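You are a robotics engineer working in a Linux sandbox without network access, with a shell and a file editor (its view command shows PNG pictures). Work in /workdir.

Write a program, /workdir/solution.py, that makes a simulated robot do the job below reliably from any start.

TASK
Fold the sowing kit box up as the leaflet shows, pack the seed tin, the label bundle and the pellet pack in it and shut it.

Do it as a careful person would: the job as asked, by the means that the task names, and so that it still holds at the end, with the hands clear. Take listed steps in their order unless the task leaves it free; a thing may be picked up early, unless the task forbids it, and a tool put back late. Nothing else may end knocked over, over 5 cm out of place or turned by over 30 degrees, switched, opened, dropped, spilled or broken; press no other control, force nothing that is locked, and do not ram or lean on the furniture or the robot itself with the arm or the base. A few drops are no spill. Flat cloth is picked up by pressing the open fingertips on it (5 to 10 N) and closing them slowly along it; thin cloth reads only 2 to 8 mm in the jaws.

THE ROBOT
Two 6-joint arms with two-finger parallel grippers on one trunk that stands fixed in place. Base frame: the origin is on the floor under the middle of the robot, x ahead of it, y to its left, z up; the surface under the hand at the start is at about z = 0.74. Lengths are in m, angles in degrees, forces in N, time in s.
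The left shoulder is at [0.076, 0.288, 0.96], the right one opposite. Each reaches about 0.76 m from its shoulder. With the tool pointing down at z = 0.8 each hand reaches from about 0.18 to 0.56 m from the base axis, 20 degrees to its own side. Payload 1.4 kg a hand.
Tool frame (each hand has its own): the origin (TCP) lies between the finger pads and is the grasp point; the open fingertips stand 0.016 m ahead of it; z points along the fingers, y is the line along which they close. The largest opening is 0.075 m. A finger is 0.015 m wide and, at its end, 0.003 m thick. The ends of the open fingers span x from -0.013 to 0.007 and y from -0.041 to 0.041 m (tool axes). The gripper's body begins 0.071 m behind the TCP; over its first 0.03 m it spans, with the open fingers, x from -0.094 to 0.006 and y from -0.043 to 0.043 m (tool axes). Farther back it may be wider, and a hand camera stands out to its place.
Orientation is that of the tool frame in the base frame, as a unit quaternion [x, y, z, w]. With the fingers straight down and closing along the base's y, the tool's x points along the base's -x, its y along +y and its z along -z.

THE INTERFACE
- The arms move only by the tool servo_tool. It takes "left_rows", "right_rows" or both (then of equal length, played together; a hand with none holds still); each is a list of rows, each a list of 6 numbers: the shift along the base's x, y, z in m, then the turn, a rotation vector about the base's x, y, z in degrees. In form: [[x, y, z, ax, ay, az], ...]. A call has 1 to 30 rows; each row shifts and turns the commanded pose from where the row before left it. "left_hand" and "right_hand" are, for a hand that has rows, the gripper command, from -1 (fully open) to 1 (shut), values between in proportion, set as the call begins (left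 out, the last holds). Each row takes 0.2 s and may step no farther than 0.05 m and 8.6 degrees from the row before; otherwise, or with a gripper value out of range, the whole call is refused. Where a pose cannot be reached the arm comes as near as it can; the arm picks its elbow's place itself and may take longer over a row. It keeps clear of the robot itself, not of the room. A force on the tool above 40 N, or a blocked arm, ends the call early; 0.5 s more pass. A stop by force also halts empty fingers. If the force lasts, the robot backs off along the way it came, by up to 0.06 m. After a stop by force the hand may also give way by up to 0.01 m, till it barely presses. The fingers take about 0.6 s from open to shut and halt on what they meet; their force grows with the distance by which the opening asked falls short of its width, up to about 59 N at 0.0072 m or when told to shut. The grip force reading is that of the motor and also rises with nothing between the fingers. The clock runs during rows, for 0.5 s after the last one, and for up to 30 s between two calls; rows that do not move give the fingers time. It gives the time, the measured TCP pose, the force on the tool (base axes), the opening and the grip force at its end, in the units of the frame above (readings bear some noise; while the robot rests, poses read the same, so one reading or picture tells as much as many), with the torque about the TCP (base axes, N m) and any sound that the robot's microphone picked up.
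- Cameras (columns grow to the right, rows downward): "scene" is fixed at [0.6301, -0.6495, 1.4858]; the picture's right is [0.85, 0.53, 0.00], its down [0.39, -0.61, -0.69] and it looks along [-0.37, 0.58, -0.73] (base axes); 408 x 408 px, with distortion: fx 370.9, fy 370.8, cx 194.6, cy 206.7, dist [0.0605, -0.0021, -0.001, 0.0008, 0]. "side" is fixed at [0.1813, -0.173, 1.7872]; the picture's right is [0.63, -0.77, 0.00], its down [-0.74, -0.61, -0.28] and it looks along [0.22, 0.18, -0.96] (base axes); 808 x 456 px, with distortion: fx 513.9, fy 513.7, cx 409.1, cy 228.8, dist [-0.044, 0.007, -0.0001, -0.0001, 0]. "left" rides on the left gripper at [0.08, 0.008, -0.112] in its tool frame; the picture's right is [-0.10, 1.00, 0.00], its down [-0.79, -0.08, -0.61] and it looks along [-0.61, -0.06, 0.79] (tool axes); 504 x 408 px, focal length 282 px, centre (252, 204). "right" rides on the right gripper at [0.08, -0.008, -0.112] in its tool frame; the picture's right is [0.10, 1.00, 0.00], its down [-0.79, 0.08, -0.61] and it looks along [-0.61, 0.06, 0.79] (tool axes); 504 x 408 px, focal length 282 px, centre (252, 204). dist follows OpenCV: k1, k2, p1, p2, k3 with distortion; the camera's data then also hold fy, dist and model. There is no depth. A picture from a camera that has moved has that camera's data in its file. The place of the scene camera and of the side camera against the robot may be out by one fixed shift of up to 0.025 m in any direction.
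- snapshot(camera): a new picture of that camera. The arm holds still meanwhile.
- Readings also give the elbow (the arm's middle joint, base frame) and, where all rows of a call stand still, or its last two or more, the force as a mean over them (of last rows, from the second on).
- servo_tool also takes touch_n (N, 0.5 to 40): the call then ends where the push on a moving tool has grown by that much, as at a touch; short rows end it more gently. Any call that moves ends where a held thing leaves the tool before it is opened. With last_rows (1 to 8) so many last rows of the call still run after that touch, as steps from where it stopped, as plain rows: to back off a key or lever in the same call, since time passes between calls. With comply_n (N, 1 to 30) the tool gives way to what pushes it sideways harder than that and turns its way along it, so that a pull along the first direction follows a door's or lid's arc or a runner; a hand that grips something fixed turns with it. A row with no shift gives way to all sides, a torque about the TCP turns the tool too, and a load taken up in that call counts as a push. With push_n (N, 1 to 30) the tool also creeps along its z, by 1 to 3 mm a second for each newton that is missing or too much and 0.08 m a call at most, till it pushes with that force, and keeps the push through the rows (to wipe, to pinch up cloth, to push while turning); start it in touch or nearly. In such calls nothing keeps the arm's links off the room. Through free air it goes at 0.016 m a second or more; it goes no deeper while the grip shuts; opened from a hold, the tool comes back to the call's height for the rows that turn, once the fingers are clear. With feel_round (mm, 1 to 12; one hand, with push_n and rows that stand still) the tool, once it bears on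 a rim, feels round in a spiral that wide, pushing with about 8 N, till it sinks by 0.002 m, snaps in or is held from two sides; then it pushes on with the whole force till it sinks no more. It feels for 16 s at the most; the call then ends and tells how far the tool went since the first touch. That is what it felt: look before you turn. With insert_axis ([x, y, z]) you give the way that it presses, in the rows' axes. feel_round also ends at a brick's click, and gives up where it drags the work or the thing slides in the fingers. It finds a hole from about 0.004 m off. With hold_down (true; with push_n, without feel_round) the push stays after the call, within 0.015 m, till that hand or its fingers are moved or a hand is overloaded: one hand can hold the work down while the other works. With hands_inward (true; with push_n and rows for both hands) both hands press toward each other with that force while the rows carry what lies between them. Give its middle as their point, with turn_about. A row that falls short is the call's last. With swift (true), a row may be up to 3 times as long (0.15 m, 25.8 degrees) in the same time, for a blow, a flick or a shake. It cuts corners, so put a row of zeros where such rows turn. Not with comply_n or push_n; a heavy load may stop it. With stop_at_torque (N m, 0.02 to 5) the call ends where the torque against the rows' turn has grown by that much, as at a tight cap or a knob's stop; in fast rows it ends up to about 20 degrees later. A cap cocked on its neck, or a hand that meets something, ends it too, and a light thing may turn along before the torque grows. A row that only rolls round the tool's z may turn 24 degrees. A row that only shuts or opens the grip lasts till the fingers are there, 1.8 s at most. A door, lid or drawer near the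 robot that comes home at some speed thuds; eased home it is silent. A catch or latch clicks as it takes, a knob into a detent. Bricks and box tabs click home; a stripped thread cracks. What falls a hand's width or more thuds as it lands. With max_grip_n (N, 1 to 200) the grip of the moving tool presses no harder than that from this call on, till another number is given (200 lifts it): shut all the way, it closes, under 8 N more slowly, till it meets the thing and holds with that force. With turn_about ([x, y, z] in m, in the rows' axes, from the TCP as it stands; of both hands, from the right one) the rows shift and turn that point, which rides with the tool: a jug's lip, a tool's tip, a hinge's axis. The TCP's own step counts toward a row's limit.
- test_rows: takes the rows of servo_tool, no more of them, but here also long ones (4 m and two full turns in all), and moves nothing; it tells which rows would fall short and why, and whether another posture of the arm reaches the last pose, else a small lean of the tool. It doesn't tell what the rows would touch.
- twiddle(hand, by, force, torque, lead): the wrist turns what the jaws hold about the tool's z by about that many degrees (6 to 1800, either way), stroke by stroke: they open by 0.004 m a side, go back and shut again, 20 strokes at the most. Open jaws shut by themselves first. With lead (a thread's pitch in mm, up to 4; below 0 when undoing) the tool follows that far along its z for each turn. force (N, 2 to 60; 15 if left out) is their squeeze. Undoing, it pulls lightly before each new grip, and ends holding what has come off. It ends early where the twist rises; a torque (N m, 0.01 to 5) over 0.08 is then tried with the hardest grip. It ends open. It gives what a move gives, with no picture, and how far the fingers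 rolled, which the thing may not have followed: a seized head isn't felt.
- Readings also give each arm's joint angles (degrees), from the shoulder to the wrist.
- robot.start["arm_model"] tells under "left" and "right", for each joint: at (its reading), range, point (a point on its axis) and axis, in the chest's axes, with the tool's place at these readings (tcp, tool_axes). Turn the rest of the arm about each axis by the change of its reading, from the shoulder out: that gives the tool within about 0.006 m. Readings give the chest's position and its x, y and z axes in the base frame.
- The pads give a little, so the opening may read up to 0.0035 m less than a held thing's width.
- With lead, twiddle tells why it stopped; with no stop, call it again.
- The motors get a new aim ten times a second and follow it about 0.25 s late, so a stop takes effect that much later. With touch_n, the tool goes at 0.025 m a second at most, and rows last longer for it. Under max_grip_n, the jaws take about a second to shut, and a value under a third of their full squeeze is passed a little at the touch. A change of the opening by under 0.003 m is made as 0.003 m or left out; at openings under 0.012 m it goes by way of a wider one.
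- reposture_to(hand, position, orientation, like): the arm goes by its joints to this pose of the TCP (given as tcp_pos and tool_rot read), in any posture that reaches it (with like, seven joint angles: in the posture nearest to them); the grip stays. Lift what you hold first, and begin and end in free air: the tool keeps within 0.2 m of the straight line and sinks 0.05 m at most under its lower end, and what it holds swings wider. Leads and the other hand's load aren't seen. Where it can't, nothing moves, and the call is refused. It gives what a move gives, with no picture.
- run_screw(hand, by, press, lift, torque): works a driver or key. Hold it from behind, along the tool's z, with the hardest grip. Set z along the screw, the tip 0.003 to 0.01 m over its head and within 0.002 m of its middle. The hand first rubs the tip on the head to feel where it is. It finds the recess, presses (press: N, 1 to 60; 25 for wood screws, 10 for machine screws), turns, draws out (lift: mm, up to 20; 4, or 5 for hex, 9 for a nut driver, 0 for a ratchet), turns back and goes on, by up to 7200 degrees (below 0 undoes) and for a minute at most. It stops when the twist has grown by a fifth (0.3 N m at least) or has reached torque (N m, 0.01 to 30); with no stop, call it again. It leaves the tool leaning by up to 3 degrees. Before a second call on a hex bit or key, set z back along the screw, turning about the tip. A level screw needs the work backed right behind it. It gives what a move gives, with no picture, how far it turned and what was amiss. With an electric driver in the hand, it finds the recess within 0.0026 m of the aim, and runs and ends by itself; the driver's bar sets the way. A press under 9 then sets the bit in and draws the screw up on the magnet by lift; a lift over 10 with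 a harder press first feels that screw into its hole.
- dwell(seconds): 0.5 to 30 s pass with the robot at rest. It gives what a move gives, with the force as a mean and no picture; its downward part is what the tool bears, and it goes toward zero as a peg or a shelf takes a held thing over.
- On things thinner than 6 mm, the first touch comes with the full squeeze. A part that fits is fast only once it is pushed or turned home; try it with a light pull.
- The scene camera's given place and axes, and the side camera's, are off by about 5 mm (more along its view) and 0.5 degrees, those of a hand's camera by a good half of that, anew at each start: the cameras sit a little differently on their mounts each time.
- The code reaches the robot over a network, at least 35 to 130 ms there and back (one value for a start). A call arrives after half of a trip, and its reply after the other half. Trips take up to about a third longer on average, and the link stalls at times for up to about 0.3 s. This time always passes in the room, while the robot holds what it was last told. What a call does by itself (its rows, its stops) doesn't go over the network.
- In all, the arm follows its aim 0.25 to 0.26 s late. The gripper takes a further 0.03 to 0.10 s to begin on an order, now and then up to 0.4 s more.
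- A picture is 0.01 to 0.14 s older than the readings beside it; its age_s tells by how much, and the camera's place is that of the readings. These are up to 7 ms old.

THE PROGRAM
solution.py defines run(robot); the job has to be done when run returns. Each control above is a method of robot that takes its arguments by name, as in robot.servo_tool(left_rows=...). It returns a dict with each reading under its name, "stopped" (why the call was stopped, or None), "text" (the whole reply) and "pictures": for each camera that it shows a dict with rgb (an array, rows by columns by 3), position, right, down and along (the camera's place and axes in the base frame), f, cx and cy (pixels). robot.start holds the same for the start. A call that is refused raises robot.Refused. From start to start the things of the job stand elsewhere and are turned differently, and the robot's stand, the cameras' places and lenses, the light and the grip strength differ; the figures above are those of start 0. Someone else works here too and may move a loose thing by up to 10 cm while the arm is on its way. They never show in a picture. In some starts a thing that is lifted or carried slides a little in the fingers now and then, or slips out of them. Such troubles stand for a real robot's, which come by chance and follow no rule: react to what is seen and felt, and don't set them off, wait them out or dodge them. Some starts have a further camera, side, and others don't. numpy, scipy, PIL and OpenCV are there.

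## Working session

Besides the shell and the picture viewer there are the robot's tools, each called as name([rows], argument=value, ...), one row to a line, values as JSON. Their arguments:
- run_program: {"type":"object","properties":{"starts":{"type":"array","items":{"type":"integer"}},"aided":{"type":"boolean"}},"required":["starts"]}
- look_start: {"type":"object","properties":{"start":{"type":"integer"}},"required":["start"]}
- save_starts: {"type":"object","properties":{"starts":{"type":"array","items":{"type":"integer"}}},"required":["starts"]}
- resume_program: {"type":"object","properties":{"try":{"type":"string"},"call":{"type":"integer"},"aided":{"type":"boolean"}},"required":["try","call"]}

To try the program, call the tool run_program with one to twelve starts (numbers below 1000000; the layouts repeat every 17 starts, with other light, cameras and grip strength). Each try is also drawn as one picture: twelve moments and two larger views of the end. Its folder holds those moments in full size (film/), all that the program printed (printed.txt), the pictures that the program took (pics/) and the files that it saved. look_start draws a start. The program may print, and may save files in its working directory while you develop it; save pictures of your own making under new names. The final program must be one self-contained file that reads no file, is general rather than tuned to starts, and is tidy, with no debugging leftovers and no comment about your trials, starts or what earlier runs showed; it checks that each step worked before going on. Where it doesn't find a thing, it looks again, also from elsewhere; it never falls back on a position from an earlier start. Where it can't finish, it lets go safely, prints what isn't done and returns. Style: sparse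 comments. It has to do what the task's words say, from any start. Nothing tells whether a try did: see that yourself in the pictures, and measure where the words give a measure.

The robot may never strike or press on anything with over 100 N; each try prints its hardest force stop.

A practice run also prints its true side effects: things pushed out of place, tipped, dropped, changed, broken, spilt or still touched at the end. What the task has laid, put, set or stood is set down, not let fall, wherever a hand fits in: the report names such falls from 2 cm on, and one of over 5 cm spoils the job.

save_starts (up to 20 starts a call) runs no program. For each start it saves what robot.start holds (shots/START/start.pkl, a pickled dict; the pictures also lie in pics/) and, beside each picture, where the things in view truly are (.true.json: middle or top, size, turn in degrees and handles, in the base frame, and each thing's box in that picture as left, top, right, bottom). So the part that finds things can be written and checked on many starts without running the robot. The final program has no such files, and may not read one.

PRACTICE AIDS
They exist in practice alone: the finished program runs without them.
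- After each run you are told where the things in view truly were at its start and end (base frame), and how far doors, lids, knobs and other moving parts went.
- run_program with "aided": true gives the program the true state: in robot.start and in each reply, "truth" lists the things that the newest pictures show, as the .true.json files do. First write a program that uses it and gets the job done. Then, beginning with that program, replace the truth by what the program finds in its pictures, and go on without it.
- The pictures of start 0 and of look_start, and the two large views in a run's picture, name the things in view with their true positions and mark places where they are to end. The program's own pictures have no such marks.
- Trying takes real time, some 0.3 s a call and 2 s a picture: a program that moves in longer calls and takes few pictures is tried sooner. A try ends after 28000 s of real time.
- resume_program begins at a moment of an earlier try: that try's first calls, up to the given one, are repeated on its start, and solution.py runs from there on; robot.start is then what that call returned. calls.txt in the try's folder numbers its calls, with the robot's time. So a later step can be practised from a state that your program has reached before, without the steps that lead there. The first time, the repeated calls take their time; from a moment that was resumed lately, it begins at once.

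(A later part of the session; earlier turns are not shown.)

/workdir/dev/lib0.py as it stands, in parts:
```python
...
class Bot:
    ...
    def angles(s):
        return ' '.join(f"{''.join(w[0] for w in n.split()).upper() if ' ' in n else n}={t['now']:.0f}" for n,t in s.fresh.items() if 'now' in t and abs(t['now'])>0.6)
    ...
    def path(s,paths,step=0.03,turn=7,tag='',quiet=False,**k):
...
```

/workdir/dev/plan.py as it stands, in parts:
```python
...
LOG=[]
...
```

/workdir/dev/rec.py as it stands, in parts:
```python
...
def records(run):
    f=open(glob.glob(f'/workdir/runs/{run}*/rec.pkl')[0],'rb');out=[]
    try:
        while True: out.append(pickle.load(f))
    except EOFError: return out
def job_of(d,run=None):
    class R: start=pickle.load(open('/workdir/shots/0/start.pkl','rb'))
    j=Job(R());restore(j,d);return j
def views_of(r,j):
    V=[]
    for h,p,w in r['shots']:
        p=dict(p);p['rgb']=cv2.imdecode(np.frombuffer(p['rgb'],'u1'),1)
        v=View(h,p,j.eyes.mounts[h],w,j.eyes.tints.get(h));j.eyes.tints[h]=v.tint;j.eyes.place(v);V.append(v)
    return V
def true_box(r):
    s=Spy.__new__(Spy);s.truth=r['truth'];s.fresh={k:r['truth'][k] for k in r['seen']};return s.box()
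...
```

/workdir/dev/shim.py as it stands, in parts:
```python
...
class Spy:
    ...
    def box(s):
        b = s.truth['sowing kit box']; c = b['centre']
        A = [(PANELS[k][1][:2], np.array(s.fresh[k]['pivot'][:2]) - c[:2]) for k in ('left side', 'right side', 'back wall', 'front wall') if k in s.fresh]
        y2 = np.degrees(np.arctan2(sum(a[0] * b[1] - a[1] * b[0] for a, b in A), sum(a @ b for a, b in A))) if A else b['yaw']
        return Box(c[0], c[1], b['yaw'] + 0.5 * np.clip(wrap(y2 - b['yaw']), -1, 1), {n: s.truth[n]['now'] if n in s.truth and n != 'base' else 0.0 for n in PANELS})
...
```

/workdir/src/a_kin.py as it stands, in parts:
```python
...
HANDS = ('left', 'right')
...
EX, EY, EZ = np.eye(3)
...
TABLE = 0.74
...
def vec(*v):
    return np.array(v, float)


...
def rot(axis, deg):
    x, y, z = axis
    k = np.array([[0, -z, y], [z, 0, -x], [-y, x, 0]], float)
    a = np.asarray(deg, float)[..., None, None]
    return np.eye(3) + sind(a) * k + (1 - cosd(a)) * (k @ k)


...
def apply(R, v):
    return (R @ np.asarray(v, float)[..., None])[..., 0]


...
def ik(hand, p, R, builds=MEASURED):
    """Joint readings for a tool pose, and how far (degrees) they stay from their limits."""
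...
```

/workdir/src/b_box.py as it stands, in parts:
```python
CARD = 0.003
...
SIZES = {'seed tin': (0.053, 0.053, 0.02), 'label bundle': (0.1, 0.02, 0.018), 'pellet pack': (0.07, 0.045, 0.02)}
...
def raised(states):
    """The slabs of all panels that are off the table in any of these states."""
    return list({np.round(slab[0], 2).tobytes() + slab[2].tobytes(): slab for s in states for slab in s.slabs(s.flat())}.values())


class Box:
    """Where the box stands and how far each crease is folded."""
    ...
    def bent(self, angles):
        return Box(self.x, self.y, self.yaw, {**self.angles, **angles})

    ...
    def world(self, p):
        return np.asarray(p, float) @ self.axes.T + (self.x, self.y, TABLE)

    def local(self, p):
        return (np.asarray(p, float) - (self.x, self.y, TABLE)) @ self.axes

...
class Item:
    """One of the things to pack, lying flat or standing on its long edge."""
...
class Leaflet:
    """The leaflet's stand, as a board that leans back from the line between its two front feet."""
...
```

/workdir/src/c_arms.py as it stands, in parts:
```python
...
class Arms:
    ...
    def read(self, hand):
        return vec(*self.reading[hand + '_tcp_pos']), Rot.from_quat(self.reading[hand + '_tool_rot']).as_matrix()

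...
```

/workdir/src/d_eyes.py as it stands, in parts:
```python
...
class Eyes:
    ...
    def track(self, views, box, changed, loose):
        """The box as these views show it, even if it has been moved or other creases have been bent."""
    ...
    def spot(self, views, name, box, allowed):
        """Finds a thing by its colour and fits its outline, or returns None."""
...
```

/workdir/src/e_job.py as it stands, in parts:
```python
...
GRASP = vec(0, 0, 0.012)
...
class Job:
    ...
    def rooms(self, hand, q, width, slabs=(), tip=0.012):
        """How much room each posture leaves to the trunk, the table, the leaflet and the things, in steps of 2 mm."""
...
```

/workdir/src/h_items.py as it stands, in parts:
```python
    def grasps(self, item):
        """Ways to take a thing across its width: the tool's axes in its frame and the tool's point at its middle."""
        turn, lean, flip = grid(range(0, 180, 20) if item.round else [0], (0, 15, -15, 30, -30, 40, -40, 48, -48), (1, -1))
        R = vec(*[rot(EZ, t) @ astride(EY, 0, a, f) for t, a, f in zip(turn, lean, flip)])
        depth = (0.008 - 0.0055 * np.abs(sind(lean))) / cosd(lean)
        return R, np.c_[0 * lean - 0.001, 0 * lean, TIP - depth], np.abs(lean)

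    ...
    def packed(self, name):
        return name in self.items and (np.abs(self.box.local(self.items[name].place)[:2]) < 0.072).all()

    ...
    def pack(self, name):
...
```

```bash
cd /workdir; cat dev/pk.py | head -40; echo ----; cat dev/shim.py | head -120; echo ----; cat dev/build.py; sed -n '/^class Job/,/def park/p' src/e_job.py; sed -n '/^class Leaflet/,/^class \|^def /p' src/*.py; sed -n '/def rooms/,/^$/p' src/*.py
```

```text
import sys;sys.path.insert(0,'/workdir/dev')
from rec import *
for run,box in (('078',None),('077_start8',None),('077_start16',None)):
    r=[x for x in records(run) if x['kind']=='look' and 'pack' not in x['doing']][-1]
    j=job_of(r['after']); j.box=true_box(r).bent({'back wall':39,'lid':0,'lid flap':60})
    if '16' in run: j.box=Box(0.385,0.06,180,j.box.angles)
    def park(h): raise Planned
    j.park=park
    cp=j.carry_path; P=[]
    def spy(hand,item,goal,R,point):
        q,c=cp(hand,item,goal,R,point); P.append((c,goal,q,hand)); return q,c
    j.carry_path=spy
    for n in SIZES:
        LOG.clear();P.clear();t=time.time()
        try: j.pack(n)
        except Planned: pass
        except Trouble as e: LOG.append(str(e))
        print(run,n,fmt(j.items[n].place*1e3,0),LOG,len(P),sum(np.isfinite(p[0]) for p in P),'%.1fs'%(time.time()-t))
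        m=re.search(r'to \[(.*)\] (-?\d+)',LOG[-1])
        if m:
            g=vec(*map(float,m[1].split()))/1e3; j.items[n]=Item(n,g,float(m[2])); print('    local',fmt(j.box.local(g)*1e3,0),'cost',round(min(p[0] for p in P),1),'top',fmt([fk(p[3],p[2])[0][:,2].max()-TABLE for p in sorted(P,key=lambda p:p[0])[:1]],3))
----


import pickle, time, zlib
from PIL import Image
np.set_printoptions(precision=4, suppress=True, linewidth=170)
OFF0 = {'left': np.array([-0.6, -0.09, 0.01, -0.27, 2.12, -2.8]), 'right': np.array([0.29, 0.12, 0.14, 0.64, -1.96, -2.59])}
_f = None
MOCK = globals().get('MOCK', False)
STATES = pickle.loads(zlib.decompress(STATE_BYTES)) if STATE_BYTES else []
STATE = STATES[0] if STATES else None
def say(*a):
    global _f
    if _f is None: _f = open('out.txt', 'w')
    print(*a, file=_f, flush=True)
def fmt(v, n=1): return '[' + ' '.join(f'{x:.{n}f}' for x in v) + ']'
SHORT = {n: ''.join(w[0] for w in n.split()).upper() for n in PANELS}
class Spy:
    def __init__(s, robot):
        s.robot = robot; s.start = robot.start; s.Refused = robot.Refused; s.n = 0; s.truth = {}; s.fresh = {}; s.job = None; s.log = []; s.last = robot.start; s.verbose = True; s.note(robot.start); s.prev = ''
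        s.aim = {h: (np.array(s.start[h + '_tcp_pos']), Rot.from_quat(s.start[h + '_tool_rot']).as_matrix()) for h in HANDS}; s.states = {}
        if STATE: s.n = STATE['n']; s.aim = dict(STATE['aim']); s.truth = {**STATE['truth'], **s.truth}
    def keep(s):
        j = s.job
        s.pics = pickle.dumps({h: {k: v for k, v in s.start['pictures'][h].items() if k != 'rgb'} for h in HANDS})
        pickle.dump(dict(n=s.n, aim=dict(s.aim), truth=dict(s.truth), holder=j.holder, held_at=j.held_at, pictures=s.pics, job=plain(j),
                         reading={k: v for k, v in s.last.items() if k not in ('pictures', 'text', 'truth')}), open('states.pkl', 'ab'))
    def note(s, r):
        t = r.get('truth')
        if t: s.fresh = {x['name'].replace('sowing kit box ', ''): x for x in t}; s.truth.update(s.fresh)
    def box(s):
        b = s.truth['sowing kit box']; c = b['centre']
        A = [(PANELS[k][1][:2], np.array(s.fresh[k]['pivot'][:2]) - c[:2]) for k in ('left side', 'right side', 'back wall', 'front wall') if k in s.fresh]
        y2 = np.degrees(np.arctan2(sum(a[0] * b[1] - a[1] * b[0] for a, b in A), sum(a @ b for a, b in A))) if A else b['yaw']
        return Box(c[0], c[1], b['yaw'] + 0.5 * np.clip(wrap(y2 - b['yaw']), -1, 1), {n: s.truth[n]['now'] if n in s.truth and n != 'base' else 0.0 for n in PANELS})
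    def state(s):
        if 'sowing kit box' not in s.truth: return ''
        b = s.box(); t = s.truth['sowing kit box']['tilt']
        return f'box {b.x*1e3:.0f} {b.y*1e3:.0f} {b.yaw:.1f}' + (f' tilt{t}' if t else ''), {SHORT[n]: round(a) for n, a in b.angles.items()}
    def servo_tool(s, **k):
        r = s.robot.servo_tool(**k); s.n += 1; s.note(r); s.last = r
        for h in HANDS:
            if True:
                p, R = s.aim[h]
                for row in k.get(h + '_rows', []): p = p + row[:3]; R = Rot.from_rotvec(row[3:], degrees=True).as_matrix() @ R
                s.aim[h] = (np.array(r[h + '_tcp_pos']), Rot.from_quat(r[h + '_tool_rot']).as_matrix()) if r['stopped'] else (p, R)
        s.keep()
        odd = [f'{k}: {str(v)[:90]}' for k, v in r.items() if k not in s.start and 'joints allow' not in k and 'mean force' not in k and 'so far' not in k]
        if s.verbose or odd:
            o = f'#{s.n}'; st = s.state()
            for h in HANDS:
                if h + '_rows' in k and s.job:
                    a = s.job.arms; a.reading = r; b = s.box() if st else s.job.box
                    o += f" {h[0].upper()}{fmt(b.local(a.point(h, NOSE)) * 1e3, 0) if b else ''} w{r[h + '_width'] * 1e3:.0f} f{fmt(-np.array(r[h + '_force']) @ (b.axes if b else np.eye(3)), 0)}"
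            if st:
                if s.prev:
                    o += ' ' + ' '.join(f'{n}={a}' for n, a in st[1].items() if a != s.prev[1][n]) + (' ' + st[0] if st[0] != s.prev[0] else '')
                s.prev = st
            if any('would meet' in x for x in odd):
                a = s.job.arms; P = {}
                for h in HANDS:
                    p, R = a.aim[h]
                    for row in k.get(h + '_rows', []): p = p + row[:3]; R = Rot.from_rotvec(row[3:], degrees=True).as_matrix() @ R
                    P[h] = arm_spheres(h, ik(h, p, R, NOMINAL)[0], a.width(h))
                odd.append(f'GAP {sphere_gap(*P.values()):.3f} trunk {min(trunk_gap(x) for x in P.values()):.3f}')
            say(o, *odd)
        return r
    def reposture_to(s, hand, position, orientation):
        r = s.robot.reposture_to(hand=hand, position=position, orientation=orientation); s.n += 1; s.note(r); s.last = r
        s.aim[hand] = np.array(position), Rot.from_quat(orientation).as_matrix(); s.keep()
        say(f'#{s.n} reposture', hand, fmt((np.array(r[hand + '_tcp_pos']) - position) * 1e3), r['stopped']); return r
    def dwell(s, seconds):
        r = s.robot.dwell(seconds=seconds); s.n += 1; s.note(r); s.last = r; s.keep(); say(f'#{s.n} dwell', r.get('heard', '')); return r
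    def snapshot(s, camera):
        r = s.robot.snapshot(camera=camera); s.n += 1; s.note(r); s.shot = r; s.keep(); return r
    def photo(s, camera, name):
        r = s.snapshot(camera); Image.fromarray(r['pictures'][camera]['rgb']).save(name + '.png')
        s.log.append((camera, name, {k: v for k, v in {**s.last, **r}.items() if k != 'text'})); pickle.dump(s.log, open('log.pkl', 'wb'))
    def summary(s):
        st = s.state(); say('==', st[0], ' '.join(f'{n}={a}' for n, a in st[1].items() if a))
OPT = dict(trust=True, until=None, verbose=True, limit=4)
def plain(j):
    e = j.eyes
    return dict(box=(j.box.x, j.box.y, j.box.yaw, dict(j.box.angles)), home=j.home and (j.home.x, j.home.y, j.home.yaw), table=j.table,
                leaflet=(j.leaflet.middle - j.leaflet.half * j.leaflet.axes[:, 1], j.leaflet.middle + j.leaflet.half * j.leaflet.axes[:, 1]),
                items={n: (i.place, i.yaw, i.on_edge) for n, i in j.items.items()}, flags=(j.arms.clicks, j.calibrated), righted=set(j.righted),
                eyes=(e.rig, e.known, e.certainty, dict(e.tints), e.mounts), adrift=dict(j.arms.adrift))
def restore(j, d):
    j.box = Box(*d['box']); j.home = d['home'] and Box(*d['home']); j.table = d['table']; j.leaflet = Leaflet(*d['leaflet'])
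    j.items = {n: Item(n, *v) for n, v in d['items'].items()}; j.arms.clicks, j.calibrated = d['flags']; j.righted = set(d.get('righted', ()))
    e = j.eyes; j.arms.adrift = dict(d['adrift'])
    if len(d['eyes'][0]) == 24:
        e.tints, e.mounts = d['eyes'][3:]; e.rig = e.known = np.concatenate([np.r_[r[:6], np.zeros(5), r[6:]] for r in d['eyes'][0].reshape(2, 12)])
    else: e.rig, e.known, e.certainty, e.tints, e.mounts = d['eyes']
    if j.home: MEASURED.update(e.builds())
def record(kind, **k):
    pickle.dump(dict(kind=kind, **k), open('rec.pkl', 'ab'))
class Stop(Exception): pass
class DevJob(Job):
    def __init__(j, robot):
        global STATE
        if STATES and not MOCK: STATE = min(STATES, key=lambda d: abs(d['reading']['t'] - robot.start['t']) + 1e3 * sum(np.linalg.norm(vec(*d['reading'][h + '_tcp_pos']) - robot.start[h + '_tcp_pos']) for h in HANDS))
        j.spy = spy = Spy(robot); spy.verbose = OPT['verbose']; j.shots = []; j.seen = {}
        if STATE and 'left' not in spy.start.get('pictures', {}) or STATE: spy.start = {**spy.start, 'pictures': pickle.loads(STATE['pictures'])}
        Job.__init__(j, spy); spy.job = j
        if MOCK: robot.job = j
        take = j.eyes.take
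        def taking(hand):
            v = take(hand); r = spy.shot; p = dict(r['pictures'][hand]); p['rgb'] = cv2.imencode('.png', np.asarray(p['rgb']))[1].tobytes()
            j.shots.append((hand, p, j.arms.width(hand))); j.seen.update(spy.fresh if r.get('truth') else {}); return v
        j.eyes.take = taking
        j.tries.update(OPT.get('tries', {}))
        if STATE: restore(j, STATE['job']); j.arms.aim = dict(STATE['aim']); j.holder = STATE['holder']; j.held_at = STATE['held_at']
    def noted(j, kind, fn, *a, **extra):
        j.shots, j.seen = [], {}; before = plain(j); t = time.process_time()
        try: return fn(j, *a)
        finally:
            record(kind, n=j.spy.n, doing=j.doing, before=before, after=plain(j), shots=j.shots, truth=dict(j.spy.truth), seen=list(j.seen), **extra)
            b = j.box; o = f'{kind.upper()} #{j.spy.n} t{j.spy.last["t"]:.0f} cpu{time.process_time() - t:.1f} box {b.x*1e3:.0f} {b.y*1e3:.0f} {b.yaw:.1f}'
            if 'sowing kit box' in j.spy.truth:
                T = j.spy.box(); o += f' err {(b.x-T.x)*1e3:.1f} {(b.y-T.y)*1e3:.1f} {wrap(b.yaw-T.yaw):.1f}'
----
"""Builds the final solution.py: the sources without their say() lines."""
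import ast,glob,re,sys
src=''.join(open(f).read() for f in sorted(glob.glob('/workdir/src/*.py')))
lines=src.split('\n')
drop=set()
for node in ast.walk(ast.parse(src)):
    if isinstance(node,ast.Expr) and isinstance(node.value,ast.Call) and getattr(node.value.func,'id','')=='say':
        drop|=set(range(node.lineno-1,node.end_lineno))
        for c in ast.walk(node):
            if isinstance(c,ast.Attribute) and c.attr in ('jaws','move','settle','run','call'): print('SIDE EFFECT in say:',lines[node.lineno-1].strip())
out='\n'.join(l for i,l in enumerate(lines) if i not in drop)
assert 'say(' not in out and 'fmt(' not in out
tree=ast.parse(out)
for f in ast.walk(tree):
    if isinstance(f,ast.FunctionDef):
        st={n.id for n in ast.walk(f) if isinstance(n,ast.Name) and isinstance(n.ctx,ast.Store)}
        ld={n.id for n in ast.walk(f) if isinstance(n,ast.Name) and isinstance(n.ctx,ast.Load)}
        u=(st|{a.arg for a in f.args.args})-ld-{'_','self'}
        if u: print('unused in',f.name,u)
words=re.findall(r'\w+',out)
for n in ast.walk(tree):
    name=n.name if isinstance(n,(ast.FunctionDef,ast.ClassDef)) else None
    if name and words.count(name)<2 and name not in('run','__init__'): print('never used',name)
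for n in tree.body:
    if isinstance(n,ast.Assign):
        for t in ast.walk(n):
            if isinstance(t,ast.Name) and isinstance(t.ctx,ast.Store) and t.id.isupper() and words.count(t.id)<2: print('never used',t.id)
    if isinstance(n,(ast.Import,ast.ImportFrom)):
        for a in n.names:
            if words.count(a.asname or a.name)<2: print('never used',a.name)
open(sys.argv[1] if len(sys.argv)>1 else '/workdir/solution.py','w').write(out)
print(len(out.split('\n')),'lines, longest',max(map(len,out.split('\n'))))
class Job:
    def __init__(self, robot):
        self.arms = Arms(robot)
        self.eyes = Eyes(self.arms)
        self.box = Box(0.4, 0.15, 0)
        self.leaflet = Leaflet(vec(0.53, -0.15, TABLE), vec(0.53, 0.6, TABLE))
        self.table, self.home, self.items = None, None, {}
        self.holder, self.held_at, self.taken = None, None, None
        self.tries, self.calibrated, self.doing = collections.Counter(), False, 'find the box'
        self.slides, self.attempt, self.dice, self.righted = 0, 1, np.random.default_rng(0), set()

    def rooms(self, hand, q, width, slabs=(), tip=0.012):
        """How much room each posture leaves to the trunk, the table, the leaflet and the things, in steps of 2 mm."""
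        p, R = fk(hand, q)
        spheres = arm_spheres(hand, q, width)
        gap = np.minimum(trunk_gap(spheres), (spheres[..., 18:, 2] - spheres[..., 18:, 3]).min(-1) - TABLE)
        shape = hand_points(hand, round(width, 3))
        shape = shape[shape[:, 2] < TIP - tip]
        points = p[..., None, :] + shape @ np.swapaxes(R, -1, -2)
        gap = np.minimum(gap, ((points[..., 2] - TABLE) / np.clip((TIP - shape[:, 2]) / 0.1, 0.12, 1)).min(-1))
        gap = np.minimum(gap, self.leaflet.gap(spheres))
        slabs = list(slabs) + [item.slab() for name, item in self.items.items() if name != self.taken and not (self.taken and self.packed(name))]
        return 500 * np.minimum(gap, 3 * (slab_gap(points, slabs) - 0.002))

    def room(self, hand, q, width, slabs=(), other=None, tip=0.012):
        other = self.arms.spheres(OTHER[hand]) if other is None else other
        return min(self.rooms(hand, q, width, slabs, tip).min(), 500 * sphere_gap(arm_spheres(hand, q, width), other).min())

    def whim(self):
        """A cost that makes a new try go about it in another way."""
        return self.dice.uniform(0, 4 * min(self.attempt - 1, 3))

    def choose(self, options, what):
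        """The option with most room. Each is (cost, hand, joints, margin, keywords for room, result)."""
        best, result = -np.inf, None
        options = [(cost + self.whim(), *rest) for cost, *rest in options]
        for cost, hand, q, margin, keywords, value in sorted(options, key=lambda o: o[0] - min(o[3], 20)):
            if min(margin, 20) - cost <= best or margin < 2:
                continue
            room = min(margin, 20, self.room(hand, q, **keywords))
            if room > 0 and room - cost > best:
                best, result = room - cost, value
        if result is None:
            raise OutOfReach(f'no way to reach {what}')
        return result

    def travel(self, hand, goal, width=None, rest=0):
        """Through free air to the joint angles of the goal."""
        arms = self.arms
        start = arms.aimed(hand)
        opening = max(arms.width(hand), width or 0)

        aside = 0.07 * SIDE[hand] * EY
        vias = [[], [PARK[hand]]] + [[moved(hand, goal, aside + (x, 0, 0.03))] for x in (0, -0.05, 0.05)]
        best = None
        for height, via in itertools.product((0, 0.04, 0.08, 0.14), vias):
            knots = [start, moved(hand, start, height * EZ), *via, moved(hand, goal, height * EZ), goal]
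            path = np.vstack([np.linspace(a, b, int(np.abs(b - a).max() / 5) + 2)[1:] for a, b in zip(knots, knots[1:])])
            room = min(self.room(hand, path, opening, self.box.slabs(), tip=-0.1), 12)
            if best is None or room - 0.03 * len(path) > best[0]:
                best = room - 0.03 * len(path), path, room
            if room == 12:
                break
        ends = self.room(hand, vec(start, goal), opening, self.box.slabs(), tip=-0.1)
        if best[2] < min(ends, 0) - 1:
            raise Trouble(f'no free way for the {hand} hand')
        arms.move(hand, np.vstack([best[1]] + [goal] * rest), width, step=0.045, turn=8, max_grip_n=200)

    def park(self, hand):
class Leaflet:
    """The leaflet's stand, as a board that leans back from the line between its two front feet."""

    def __init__(self, right, left):
        self.middle, self.half = (right + left) / 2, np.linalg.norm(left - right) / 2
        along = unit(left - right)
        self.axes = np.c_[np.cross(along, EZ), along, EZ]

    def gap(self, spheres):
        x, y, z = np.moveaxis((spheres[..., :3] - self.middle) @ self.axes, -1, 0)
        out = np.stack([z * sind(LEAFLET_LEAN) - x * cosd(LEAFLET_LEAN), np.abs(y) - self.half, z - LEAFLET_HEIGHT], -1)
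        return (np.linalg.norm(np.maximum(out, 0), axis=-1) + np.minimum(out.max(-1), 0) - spheres[..., 3]).min(-1)


class Trouble(Exception):
    def rooms(self, hand, q, width, slabs=(), tip=0.012):
        """How much room each posture leaves to the trunk, the table, the leaflet and the things, in steps of 2 mm."""
        p, R = fk(hand, q)
        spheres = arm_spheres(hand, q, width)
        gap = np.minimum(trunk_gap(spheres), (spheres[..., 18:, 2] - spheres[..., 18:, 3]).min(-1) - TABLE)
        shape = hand_points(hand, round(width, 3))
        shape = shape[shape[:, 2] < TIP - tip]
        points = p[..., None, :] + shape @ np.swapaxes(R, -1, -2)
        gap = np.minimum(gap, ((points[..., 2] - TABLE) / np.clip((TIP - shape[:, 2]) / 0.1, 0.12, 1)).min(-1))
        gap = np.minimum(gap, self.leaflet.gap(spheres))
        slabs = list(slabs) + [item.slab() for name, item in self.items.items() if name != self.taken and not (self.taken and self.packed(name))]
        return 500 * np.minimum(gap, 3 * (slab_gap(points, slabs) - 0.002))
```

```bash
cd /workdir; cat dev/rec.py; sed -n 120,200p dev/shim.py; cat dev/mkexp.py; ls runs/093_start121 2>/dev/null; ls runs/093_start112; cat > dev/q1.py <<'E'
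import sys;sys.path.insert(0,'/workdir/dev')
from rec import *
r=[x for x in records('093_start112') if x['kind']=='look'][-1]
j=job_of(r['after'])
j.box=Box(0.387,-0.036,2,j.box.angles).bent({'back wall':39.8,'lid':0,'lid flap':45,'left lid wing':103,'right lid wing':103})
j.home=Box(0.385,-0.04,0)
print(j.table, j.leaflet.middle, j.box.angles)
j.leaflet=Leaflet(vec(0.6,-0.0,TABLE),vec(0.6,0.45,TABLE))
j.table=np.array([[-1,0,0.15],[0,-1,-0.36]])
j.items={'seed tin':Item('seed tin',(0.418,-0.053,TABLE+CARD),0),'label bundle':Item('label bundle',(0.264,-0.279,TABLE),0),'pellet pack':Item('pellet pack',(0.401,-0.293,TABLE),0)}
def park(h): raise Planned
j.park=park
cp=j.carry_path; P=[]
def spy(hand,item,goal,R,point):
    q,c=cp(hand,item,goal,R,point); P.append((c,goal,q,hand)); return q,c
j.carry_path=spy
for n in ('label bundle','pellet pack'):
    LOG.clear();P.clear();t=time.time()
    try: j.pack(n)
    except Planned: pass
    except Trouble as e: LOG.append(str(e))
    print(n,LOG,len(P),sum(np.isfinite(p[0]) for p in P),'%.1fs'%(time.time()-t))
E
python dev/q1.py; grep -h "label\|pellet" start0/pics/*.json | head -3
```

```text
import sys;sys.path.insert(0,'/workdir/dev')
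from plan import *
import cv2,json
def records(run):
    f=open(glob.glob(f'/workdir/runs/{run}*/rec.pkl')[0],'rb');out=[]
    try:
        while True: out.append(pickle.load(f))
    except EOFError: return out
def job_of(d,run=None):
    class R: start=pickle.load(open('/workdir/shots/0/start.pkl','rb'))
    j=Job(R());restore(j,d);return j
def views_of(r,j):
    V=[]
    for h,p,w in r['shots']:
        p=dict(p);p['rgb']=cv2.imdecode(np.frombuffer(p['rgb'],'u1'),1)
        v=View(h,p,j.eyes.mounts[h],w,j.eyes.tints.get(h));j.eyes.tints[h]=v.tint;j.eyes.place(v);V.append(v)
    return V
def true_box(r):
    s=Spy.__new__(Spy);s.truth=r['truth'];s.fresh={k:r['truth'][k] for k in r['seen']};return s.box()
def draw(v,box=None,items=(),k=1):
    im=cv2.resize(np.clip(v.rgb,0,255).astype('u1'),None,fx=k,fy=k,interpolation=cv2.INTER_CUBIC)
    if box:
        p,uv,n,o,outer,_=v.edges(box,PANELS)
        for a,b in zip(uv,outer): cv2.circle(im,tuple((a*k*16-8).astype(int)),12,(255,0,0) if b else (0,255,0),-1,cv2.LINE_AA,4)
    for i in items:
        for sh in (1,0.22)[:1+('bundle' in i.name)]: cv2.polylines(im,[cv2.convexHull((v.project(i.points(sh))*k*16-8).astype('i4'))],True,(255,0,255),1,cv2.LINE_AA,4)
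    return im
def save(ims,cols=3,name='m'):
    ims=list(ims);ims+=[0*ims[0]]*(-len(ims)%cols)
    cv2.imwrite(f'/workdir/pics/{name}.png',np.vstack([np.hstack(ims[i:i+cols]) for i in range(0,len(ims),cols)])[...,::-1])
                T = j.spy.box(); o += f' err {(b.x-T.x)*1e3:.1f} {(b.y-T.y)*1e3:.1f} {wrap(b.yaw-T.yaw):.1f}'
                o += ' ' + ' '.join(f"{SHORT[n]}={T.angles[n]:.0f}" + ('' if n in j.seen else '?') + (f'({b.angles[n]-T.angles[n]:+.0f})' if abs(b.angles[n]-T.angles[n]) > 1.5 else '') for n in PANELS if max(abs(T.angles[n]), abs(b.angles[n])) > 1.5)
                for n, i in j.items.items():
                    if n in j.seen and (kind != 'look' or np.linalg.norm(i.place[:2] - j.seen[n]['centre'][:2]) > 0.006): o += f" {n[-6:]}{fmt((i.place[:2] - j.seen[n]['centre'][:2]) * 1e3, 0)}" + ('' if i.round else f"{wrap(i.yaw - j.seen[n]['yaw'], 180):.0f}")
                if OPT['trust'] and kind == 'look' and not MOCK: j.box = (T if np.hypot(b.x - T.x, b.y - T.y) > 0.007 or abs(wrap(b.yaw - T.yaw)) > 2 else b).bent({n: T.angles[n] if n in j.seen else b.angles[n] for n in PANELS})
            else: o += ' ' + ' '.join(f'{SHORT[n]}={a:.0f}' for n, a in b.angles.items() if abs(a) > 1.5)
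            say(o, *[f'MISSING {n}' for n in SIZES if n not in j.items]); j.spy.keep()
    def survey(j):
        if STATE: return
        j.noted('survey', Job.survey); d = plain(j)
        xs = np.arange(0.1, 0.45, 0.002); ys = np.arange(-0.7, 0, 0.002)
        say('  leaflet', *[fmt(p[:2], 3) for p in d['leaflet']], 'near', round(xs[np.argmax(j.on_table(np.c_[xs, 0 * xs]) > 0)], 3), 'right', round(ys[np.argmax(j.on_table(np.c_[0 * ys + 0.42, ys]) > 0)], 3), 'home', fmt(d['home'], 3), 'rig', *[fmt(r[:9]) for r in j.eyes.rig.reshape(2, -1)])
    def calibrate(j):
        j.noted('calibrate', Job.calibrate); say('  rig', *[fmt(r) for r in j.eyes.rig.reshape(2, -1)])
    def look(j, changed=(), loose=()): j.noted('look', Job.look, changed, loose, changed=list(changed), loose=list(loose))
    def look_again(j, hand, item): return j.noted('hover', Job.look_again, hand, item, name=item.name)
    def inspect(j, name): return j.noted('inspect', Job.inspect, name, name=name)
    def search(j, name): j.noted('search', Job.search, name, name=name)
    def steps(j):
        for step in Job.steps(j):
            if OPT['until'] and re.search(OPT['until'], step[0]) or j.tries[step[0]] >= OPT['limit'] and 'slide' not in step[0]: raise Stop
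            yield step
def run(robot):
    job = DevJob(robot)
    try: job.work(); say('DONE')
    except Stop: say('STOPPED')
    except Trouble as trouble:
        say('FAILED', job.doing, trouble); job.recover()
    except Exception:
        import traceback; say('CRASH', traceback.format_exc())
        if MOCK: raise
s=open('/workdir/src/f_two.py').read()
m=s[s.index('    def lift_edge'):]
def rep(a,b):
    global m
    assert a in m,a
    m=m.replace(a,b)
rep("trim, grip, inset = LIFTS[self.tries[way] % len(LIFTS)]","trim, grip, inset = self.variant; say('  variant', *self.variant)")
rep("        self.tries[way] += 1\n","")
rep("(top + 3) * (held > span - 0.005)","17")
rep("np.linspace(0, roll, 14)","np.linspace(0, roll, 6)")
rep("        arms.move(hand, at(anchor(), roll, held, 5), min(","""        say('  RESULT', round(self.spy.truth[name]['now'], 1) if name in self.spy.fresh else 'unseen')
        arms.move(hand, [at(place, a, held, 19) for a in np.linspace(roll, 4, 4)[1:]]); roll = 4
        arms.move(hand, at(anchor(), roll, held, 5), min(""")
rep("        self.box = box.bent({name: 17})","")
open('/tmp/exp.py','w').write('''
OPT.update(until="", trust=False, limit=50)
class Exp(DevJob):
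'''+m+'''
    def steps(j):
        for step in Job.steps(j):
            if 'lift' not in step[0]: yield step
            break
        n = j.count = getattr(j, 'count', -1) + 1
        if n >= (3 if MOCK else 26): raise Stop
        near, far = ('left', 'right') if abs(j.box.yaw) < 90 else ('right', 'left')
        name = [near + ' lid wing', near + ' side', near + ' lid wing', far + ' lid wing', near + ' lid wing', near + ' side', far + ' side'][n % 7]
        rng = np.random.default_rng(n + int(j.arms.robot.start['left_tcp_pos'][0] * 1e4) * 100)
        j.variant = (float(rng.choice([-0.7, 0, 0.7, 1.4])), int(rng.choice([10, 15])), float(rng.choice([0, 0.004])))
        s = -1 if 'left' in name else 1
        yield f'lift {name} {n}', functools.partial(j.lift_edge, name, [-s * 0.013, s * 0.012] if 'wing' in name else [0, 0.03, -0.03]), [], []
DevJob = Exp
''')
calls.txt
film
film.png
out.txt
pics
printed.txt
rec.pkl
solution.py
states.pkl
[[ 1.     -0.     -0.948 ]
 [ 0.      1.     -0.696 ]
 [ 0.     -1.     -0.4   ]
 [-1.      0.      0.316 ]
 [-0.9999  0.0131  0.3149]
 [-0.9999 -0.0151  0.3152]
 [-0.999  -0.0454  0.3055]
 [-1.     -0.      0.322 ]] [0.7929 0.2875 0.74  ] {'base': 0.0, 'front wall': 90, 'wall top': 80, 'inner wall': 100, 'back wall': 39.8, 'lid': 0, 'lid flap': 45, 'left side': np.float64(88.72711480629197), 'left front ear': 90, 'left back ear': np.float64(95.1843085387827), 'left lid wing': 103, 'right side': np.float64(91.54907479876904), 'right front ear': 90, 'right back ear': np.float64(87.99616697674102), 'right lid wing': 103}
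label bundle ['carry label bundle 29.1 right [0.26 -0.00 0.97] to [260 -280 740] 0'] 1 1 0.6s
pellet pack ['carry pellet pack 30.6 right [-0.00 -0.00 1.00] to [360 -54 743] 92'] 1 1 0.1s
```

```bash
cd /workdir; cat > dev/q2.py <<'E'
exec(open('/workdir/dev/q1.py').read().split("for n in (")[0])
item=j.items['label bundle']; j.taken=item.name
R,points,leans=j.grasps(item); slabs=raised([j.box])
for hand in HANDS:
    axes=rot(EZ,item.yaw)@R
    q,m=ik(hand,item.place+GRASP-apply(axes,points),axes)
    rs=[j.rooms(hand,q,w,slabs) for w in (0.024,0.05)]
    for i in range(len(R)):
        o=f'{hand} z{fmt(-R[i][:,2],2)} x{fmt(R[i][:,0],1)} start m{m[i]:.0f} r{rs[0][i]:.0f},{rs[1][i]:.0f} |'
        for yaw in (2,182):
            for y in (0.035,0.047):
                a=rot(EZ,yaw)@R[i]; p=j.box.world(vec(0,y,CARD))
                qq,mm=ik(hand,p+GRASP-a@points[i],a); o+=f' m{mm:.0f} r{j.rooms(hand,qq,0.024,slabs):.0f}'
        if hand=='right' or m[i]>0: print(o)
E
python dev/q2.py | tail -24; sed -n '/^def raised/,/^$/p' src/*.py
```

```text
 [ 0.     -1.     -0.4   ]
 [-1.      0.      0.316 ]
 [-0.9999  0.0131  0.3149]
 [-0.9999 -0.0151  0.3152]
 [-0.999  -0.0454  0.3055]
 [-1.     -0.      0.322 ]] [0.7929 0.2875 0.74  ] {'base': 0.0, 'front wall': 90, 'wall top': 80, 'inner wall': 100, 'back wall': 39.8, 'lid': 0, 'lid flap': 45, 'left side': np.float64(88.72711480629197), 'left front ear': 90, 'left back ear': np.float64(95.1843085387827), 'left lid wing': 103, 'right side': np.float64(91.54907479876904), 'right front ear': 90, 'right back ear': np.float64(87.99616697674102), 'right lid wing': 103}
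right z[-0.00 -0.00 1.00] x[-1.0 0.0 0.0] start m37 r-4,-4 | m26 r9 m22 r-3 m-16 r0 m-15 r-0
right z[-0.00 -0.00 1.00] x[1.0 0.0 0.0] start m-53 r3,3 | m-16 r0 m-15 r-0 m26 r9 m22 r-3
right z[-0.26 -0.00 0.97] x[-1.0 0.0 -0.3] start m21 r-19,-19 | m51 r10 m47 r0 m-22 r6 m-21 r3
right z[-0.26 -0.00 0.97] x[1.0 0.0 0.3] start m-51 r-18,-18 | m-13 r-3 m-12 r-3 m0 r2 m-3 r-3
right z[0.26 -0.00 0.97] x[-1.0 0.0 0.3] start m47 r21,21 | m0 r2 m-3 r-3 m-13 r-3 m-12 r-3
right z[0.26 -0.00 0.97] x[1.0 0.0 -0.3] start m-55 r17,17 | m-22 r6 m-21 r3 m51 r10 m47 r0
right z[-0.50 -0.00 0.87] x[-0.9 0.0 -0.5] start m6 r-30,-30 | m66 r-2 m65 r6 m-28 r5 m-27 r-1
right z[-0.50 -0.00 0.87] x[0.9 0.0 0.5] start m-48 r-36,-36 | m-11 r-3 m-10 r-3 m-24 r-3 m-27 r3
right z[0.50 -0.00 0.87] x[-0.9 0.0 0.5] start m29 r19,19 | m-24 r-3 m-27 r3 m-11 r-3 m-10 r-3
right z[0.50 -0.00 0.87] x[0.9 0.0 -0.5] start m-56 r21,21 | m-28 r5 m-27 r-1 m66 r-2 m65 r6
right z[-0.64 -0.00 0.77] x[-0.8 0.0 -0.6] start m-4 r-35,-35 | m58 r-3 m57 r4 m-33 r18 m-32 r12
right z[-0.64 -0.00 0.77] x[0.8 0.0 0.6] start m-58 r-68,-68 | m-12 r-3 m-10 r-3 m-39 r2 m-42 r4
right z[0.64 -0.00 0.77] x[-0.8 0.0 0.6] start m18 r-3,-3 | m-39 r2 m-42 r4 m-12 r-3 m-10 r-3
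right z[0.64 -0.00 0.77] x[0.8 0.0 -0.6] start m-57 r17,17 | m-33 r18 m-32 r12 m58 r-3 m57 r4
right z[-0.74 -0.00 0.67] x[-0.7 0.0 -0.7] start m-10 r-37,-37 | m51 r-3 m51 r2 m-37 r8 m-36 r8
right z[-0.74 -0.00 0.67] x[0.7 0.0 0.7] start m-152 r-77,-77 | m-13 r-3 m-12 r-3 m-50 r-3 m-53 r-3
right z[0.74 -0.00 0.67] x[-0.7 0.0 0.7] start m9 r-3,-3 | m-50 r-3 m-53 r-3 m-13 r-3 m-12 r-3
right z[0.74 -0.00 0.67] x[0.7 0.0 -0.7] start m-58 r-3,-3 | m-37 r8 m-36 r8 m51 r-3 m51 r2
def raised(states):
    """The slabs of all panels that are off the table in any of these states."""
    return list({np.round(slab[0], 2).tobytes() + slab[2].tobytes(): slab for s in states for slab in s.slabs(s.flat())}.values())
```

```bash
cd /workdir; nproc; cat > dev/q3.py <<'E'
import sys;sys.path.insert(0,'/workdir/dev')
from rec import *
from multiprocessing import Pool
def one(s):
    out=[]
    for r in records(f'093_start{s}'):
        if r['kind']=='look' and ('pack the' in r['doing'] or 'shut' in r['doing']):
            j=job_of(r['before']); V=views_of(r,j)
            b=j.eyes.track(V,j.box,r['changed'],r['loose']); T=true_box(r)
            o=f"{s} {r['doing'][-6:]}"
            if 'shut' in r['doing']:
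                o+=f" sum {b.angles['back wall']+b.angles['lid']:.1f} true {T.angles['back wall']+T.angles['lid']:.1f}"
            else:
              for n in SIZES:
                if j.packed(n):
                    it=j.eyes.spot(V,n,b,lambda p:True); t=r['truth'][n]; tr=Item(n,np.r_[t['centre'][:2],TABLE],t['yaw'])
                    ext=lambda B,i:vec(B.local(i.points())[:,1].min(),np.abs(B.local(i.points())[:,0]).max(),B.local(i.points())[:,1].max())*1e3
                    o+=f" | {n[:3]} true{fmt(ext(T,tr),0)} "+('None' if it is None else 'err'+fmt(ext(b,it)-ext(T,tr),0)+'E'*it.on_edge)
            out.append(o)
    return '\n'.join(out)
with Pool(6) as p: print('\n'.join(p.map(one,range(107,119))))
E
OMP_NUM_THREADS=1 OPENBLAS_NUM_THREADS=1 timeout 170 python dev/q3.py
```

```text
2
107 ed tin | see true[-40 58 12] err[-1377 108 -1378]
107 bundle | see true[-40 58 12] err[-1377 100 -1377] | lab true[22 63 43] err[1 2 2]
107 t pack | see true[-40 62 12] err[-1387 88 -1386] | lab true[22 63 43] err[1 -7 3] | pel true[-53 45 17] err[1 2 2]
107 he lid sum 175.1 true 182.5
108 ed tin
108 ed tin
108 ed tin | see true[-41 58 11] err[-1432 118 -1432]
108 bundle | see true[-41 58 11] err[-1431 113 -1431] | lab true[33 55 53] err[-0 3 2]
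108 t pack | see true[-41 60 11] err[-1431 119 -1431] | lab true[33 55 53] err[-2 3 3] | pel true[-54 48 16] err[1 -1 2]
108 he lid sum 179.4 true 182.6
109 ed tin | see true[-41 58 11] err[-1323 -28 -1323]
109 bundle | see true[-41 59 11] err[-1254 45 -1254]
109 bundle | see true[-41 59 11] err[-1268 52 -1268]
109 bundle | see true[-41 59 11] err[-1254 61 -1253] | lab true[34 60 54] err[-51 -32 29]
109 t pack | see true[-41 64 11] err[-1272 43 -1272] | lab true[34 60 54] err[-2 18 -0] | pel true[-61 44 9] err[-2 1 -2]
109 he lid sum 179.9 true 182.6
110 ed tin | see true[-42 64 11] err[-1310 -17 -1310]
110 bundle | see true[-42 64 11] err[-1312 -18 -1312] | lab true[35 61 55] err[-31 -37 50]
110 t pack | see true[-42 64 11] err[-1314 -29 -1314] | lab true[35 61 55] err[-4 1 2] | pel true[-54 47 16] err[0 1 0]
110 he lid sum 175.0 true 182.7
111 ed tin | see true[-42 63 11] err[2 -0 1]
111 bundle | see true[-42 63 11] err[2 -0 1] | lab true[23 51 45] err[-1 0 4]
111 t pack | see true[-43 63 10] err[3 -1 2] | lab true[23 51 45] err[1 20 2] | pel true[-59 45 12] err[0 1 0]
111 he lid sum 175.7 true 182.6
112 ed tin | see true[-43 58 9] err[1 0 1]
112 bundle | see true[-43 58 9] err[1 1 1]
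112 bundle | see true[-43 58 9] err[1 1 1]
112 bundle | see true[-43 58 9] err[1 0 1]
112 bundle | see true[-43 58 9] err[1 0 1] | lab true[31 61 53] err[2 18 2]
112 t pack | see true[-43 58 9] err[2 1 2] | lab true[31 61 53] err[1 -3 2] | pel true[-53 54 17] err[1 -1 2]
112 he lid sum 178.5 true 182.6
113 ed tin | see true[-41 63 11] err[1119 -14 1119]
113 bundle | see true[-41 63 11] err[1 1 1] | lab true[30 54 50] err[-0 -0 2]
113 t pack | see true[-41 63 11] err[2 -0 1] | lab true[30 54 50] err[0 -1 1] | pel true[-52 46 18] err[1 0 1]
113 he lid sum 174.9 true 181.5
114 ed tin | see true[-44 59 9] err[-1473 168 -1474]
114 bundle | see true[-44 59 9] err[-1474 177 -1475] | lab true[26 53 46] err[1 16 1]
114 t pack | see true[-42 58 10] err[-1435 73 -1435] | lab true[26 53 46] err[-0 17 2]
114 t pack | see true[-42 58 10] err[-1429 61 -1430] | lab true[26 53 46] err[0 16 0]
114 t pack | see true[-42 64 10] err[-1435 39 -1435] | lab true[26 53 46] err[-1 -2 2] | pel true[-50 44 20] err[1 2 1]
114 he lid sum 179.7 true 182.6
115 ed tin
115 ed tin | see true[-39 63 14] err[1 -2 0]
115 bundle | see true[-39 63 14] err[1121 32 1121]
115 bundle | see true[-39 63 14] err[1 -1 0]
115 bundle | see true[-39 63 14] err[1 -1 0]
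115 bundle | see true[-39 63 14] err[1 -1 1]
115 bundle | see true[-39 62 14] err[1 -0 1] | lab true[38 51 58] None
115 t pack | see true[-39 65 14] err[1 -1 0] | lab true[38 51 58] None | pel true[-50 42 20] None
115 he lid sum 174.7 true 182.6
116 ed tin | see true[-35 62 17] err[2 1 2]
116 bundle | see true[-35 62 17] err[2 1 2]
116 bundle | see true[-35 62 17] err[3 1 2] | lab true[24 50 46] err[-1 19 3]
116 t pack | see true[-36 64 17] err[2 -0 3] | lab true[24 50 46] err[-30 -14 45] | pel true[-59 45 12] err[1 0 1]
116 he lid sum 175.0 true 182.6
117 ed tin | see true[-40 57 13] err[-1458 48 -1458]
117 bundle | see true[-40 57 13] err[-1455 41 -1455] | lab true[23 65 43] err[1 -13 1]
117 t pack | see true[-40 62 13] err[-1464 51 -1465] | lab true[23 65 43] err[1 2 1] | pel true[-52 45 18] err[0 1 1]
117 he lid sum 179.7 true 182.6
118 ed tin | see true[-38 59 14] err[-0 1 0]
118 bundle | see true[-38 59 14] err[0 1 1] | lab true[27 67 49] err[1 -16 2]
118 t pack | see true[-38 59 14] err[0 0 1] | lab true[27 67 49] err[0 -16 1]
118 he lid sum 174.5 true 180.0
```

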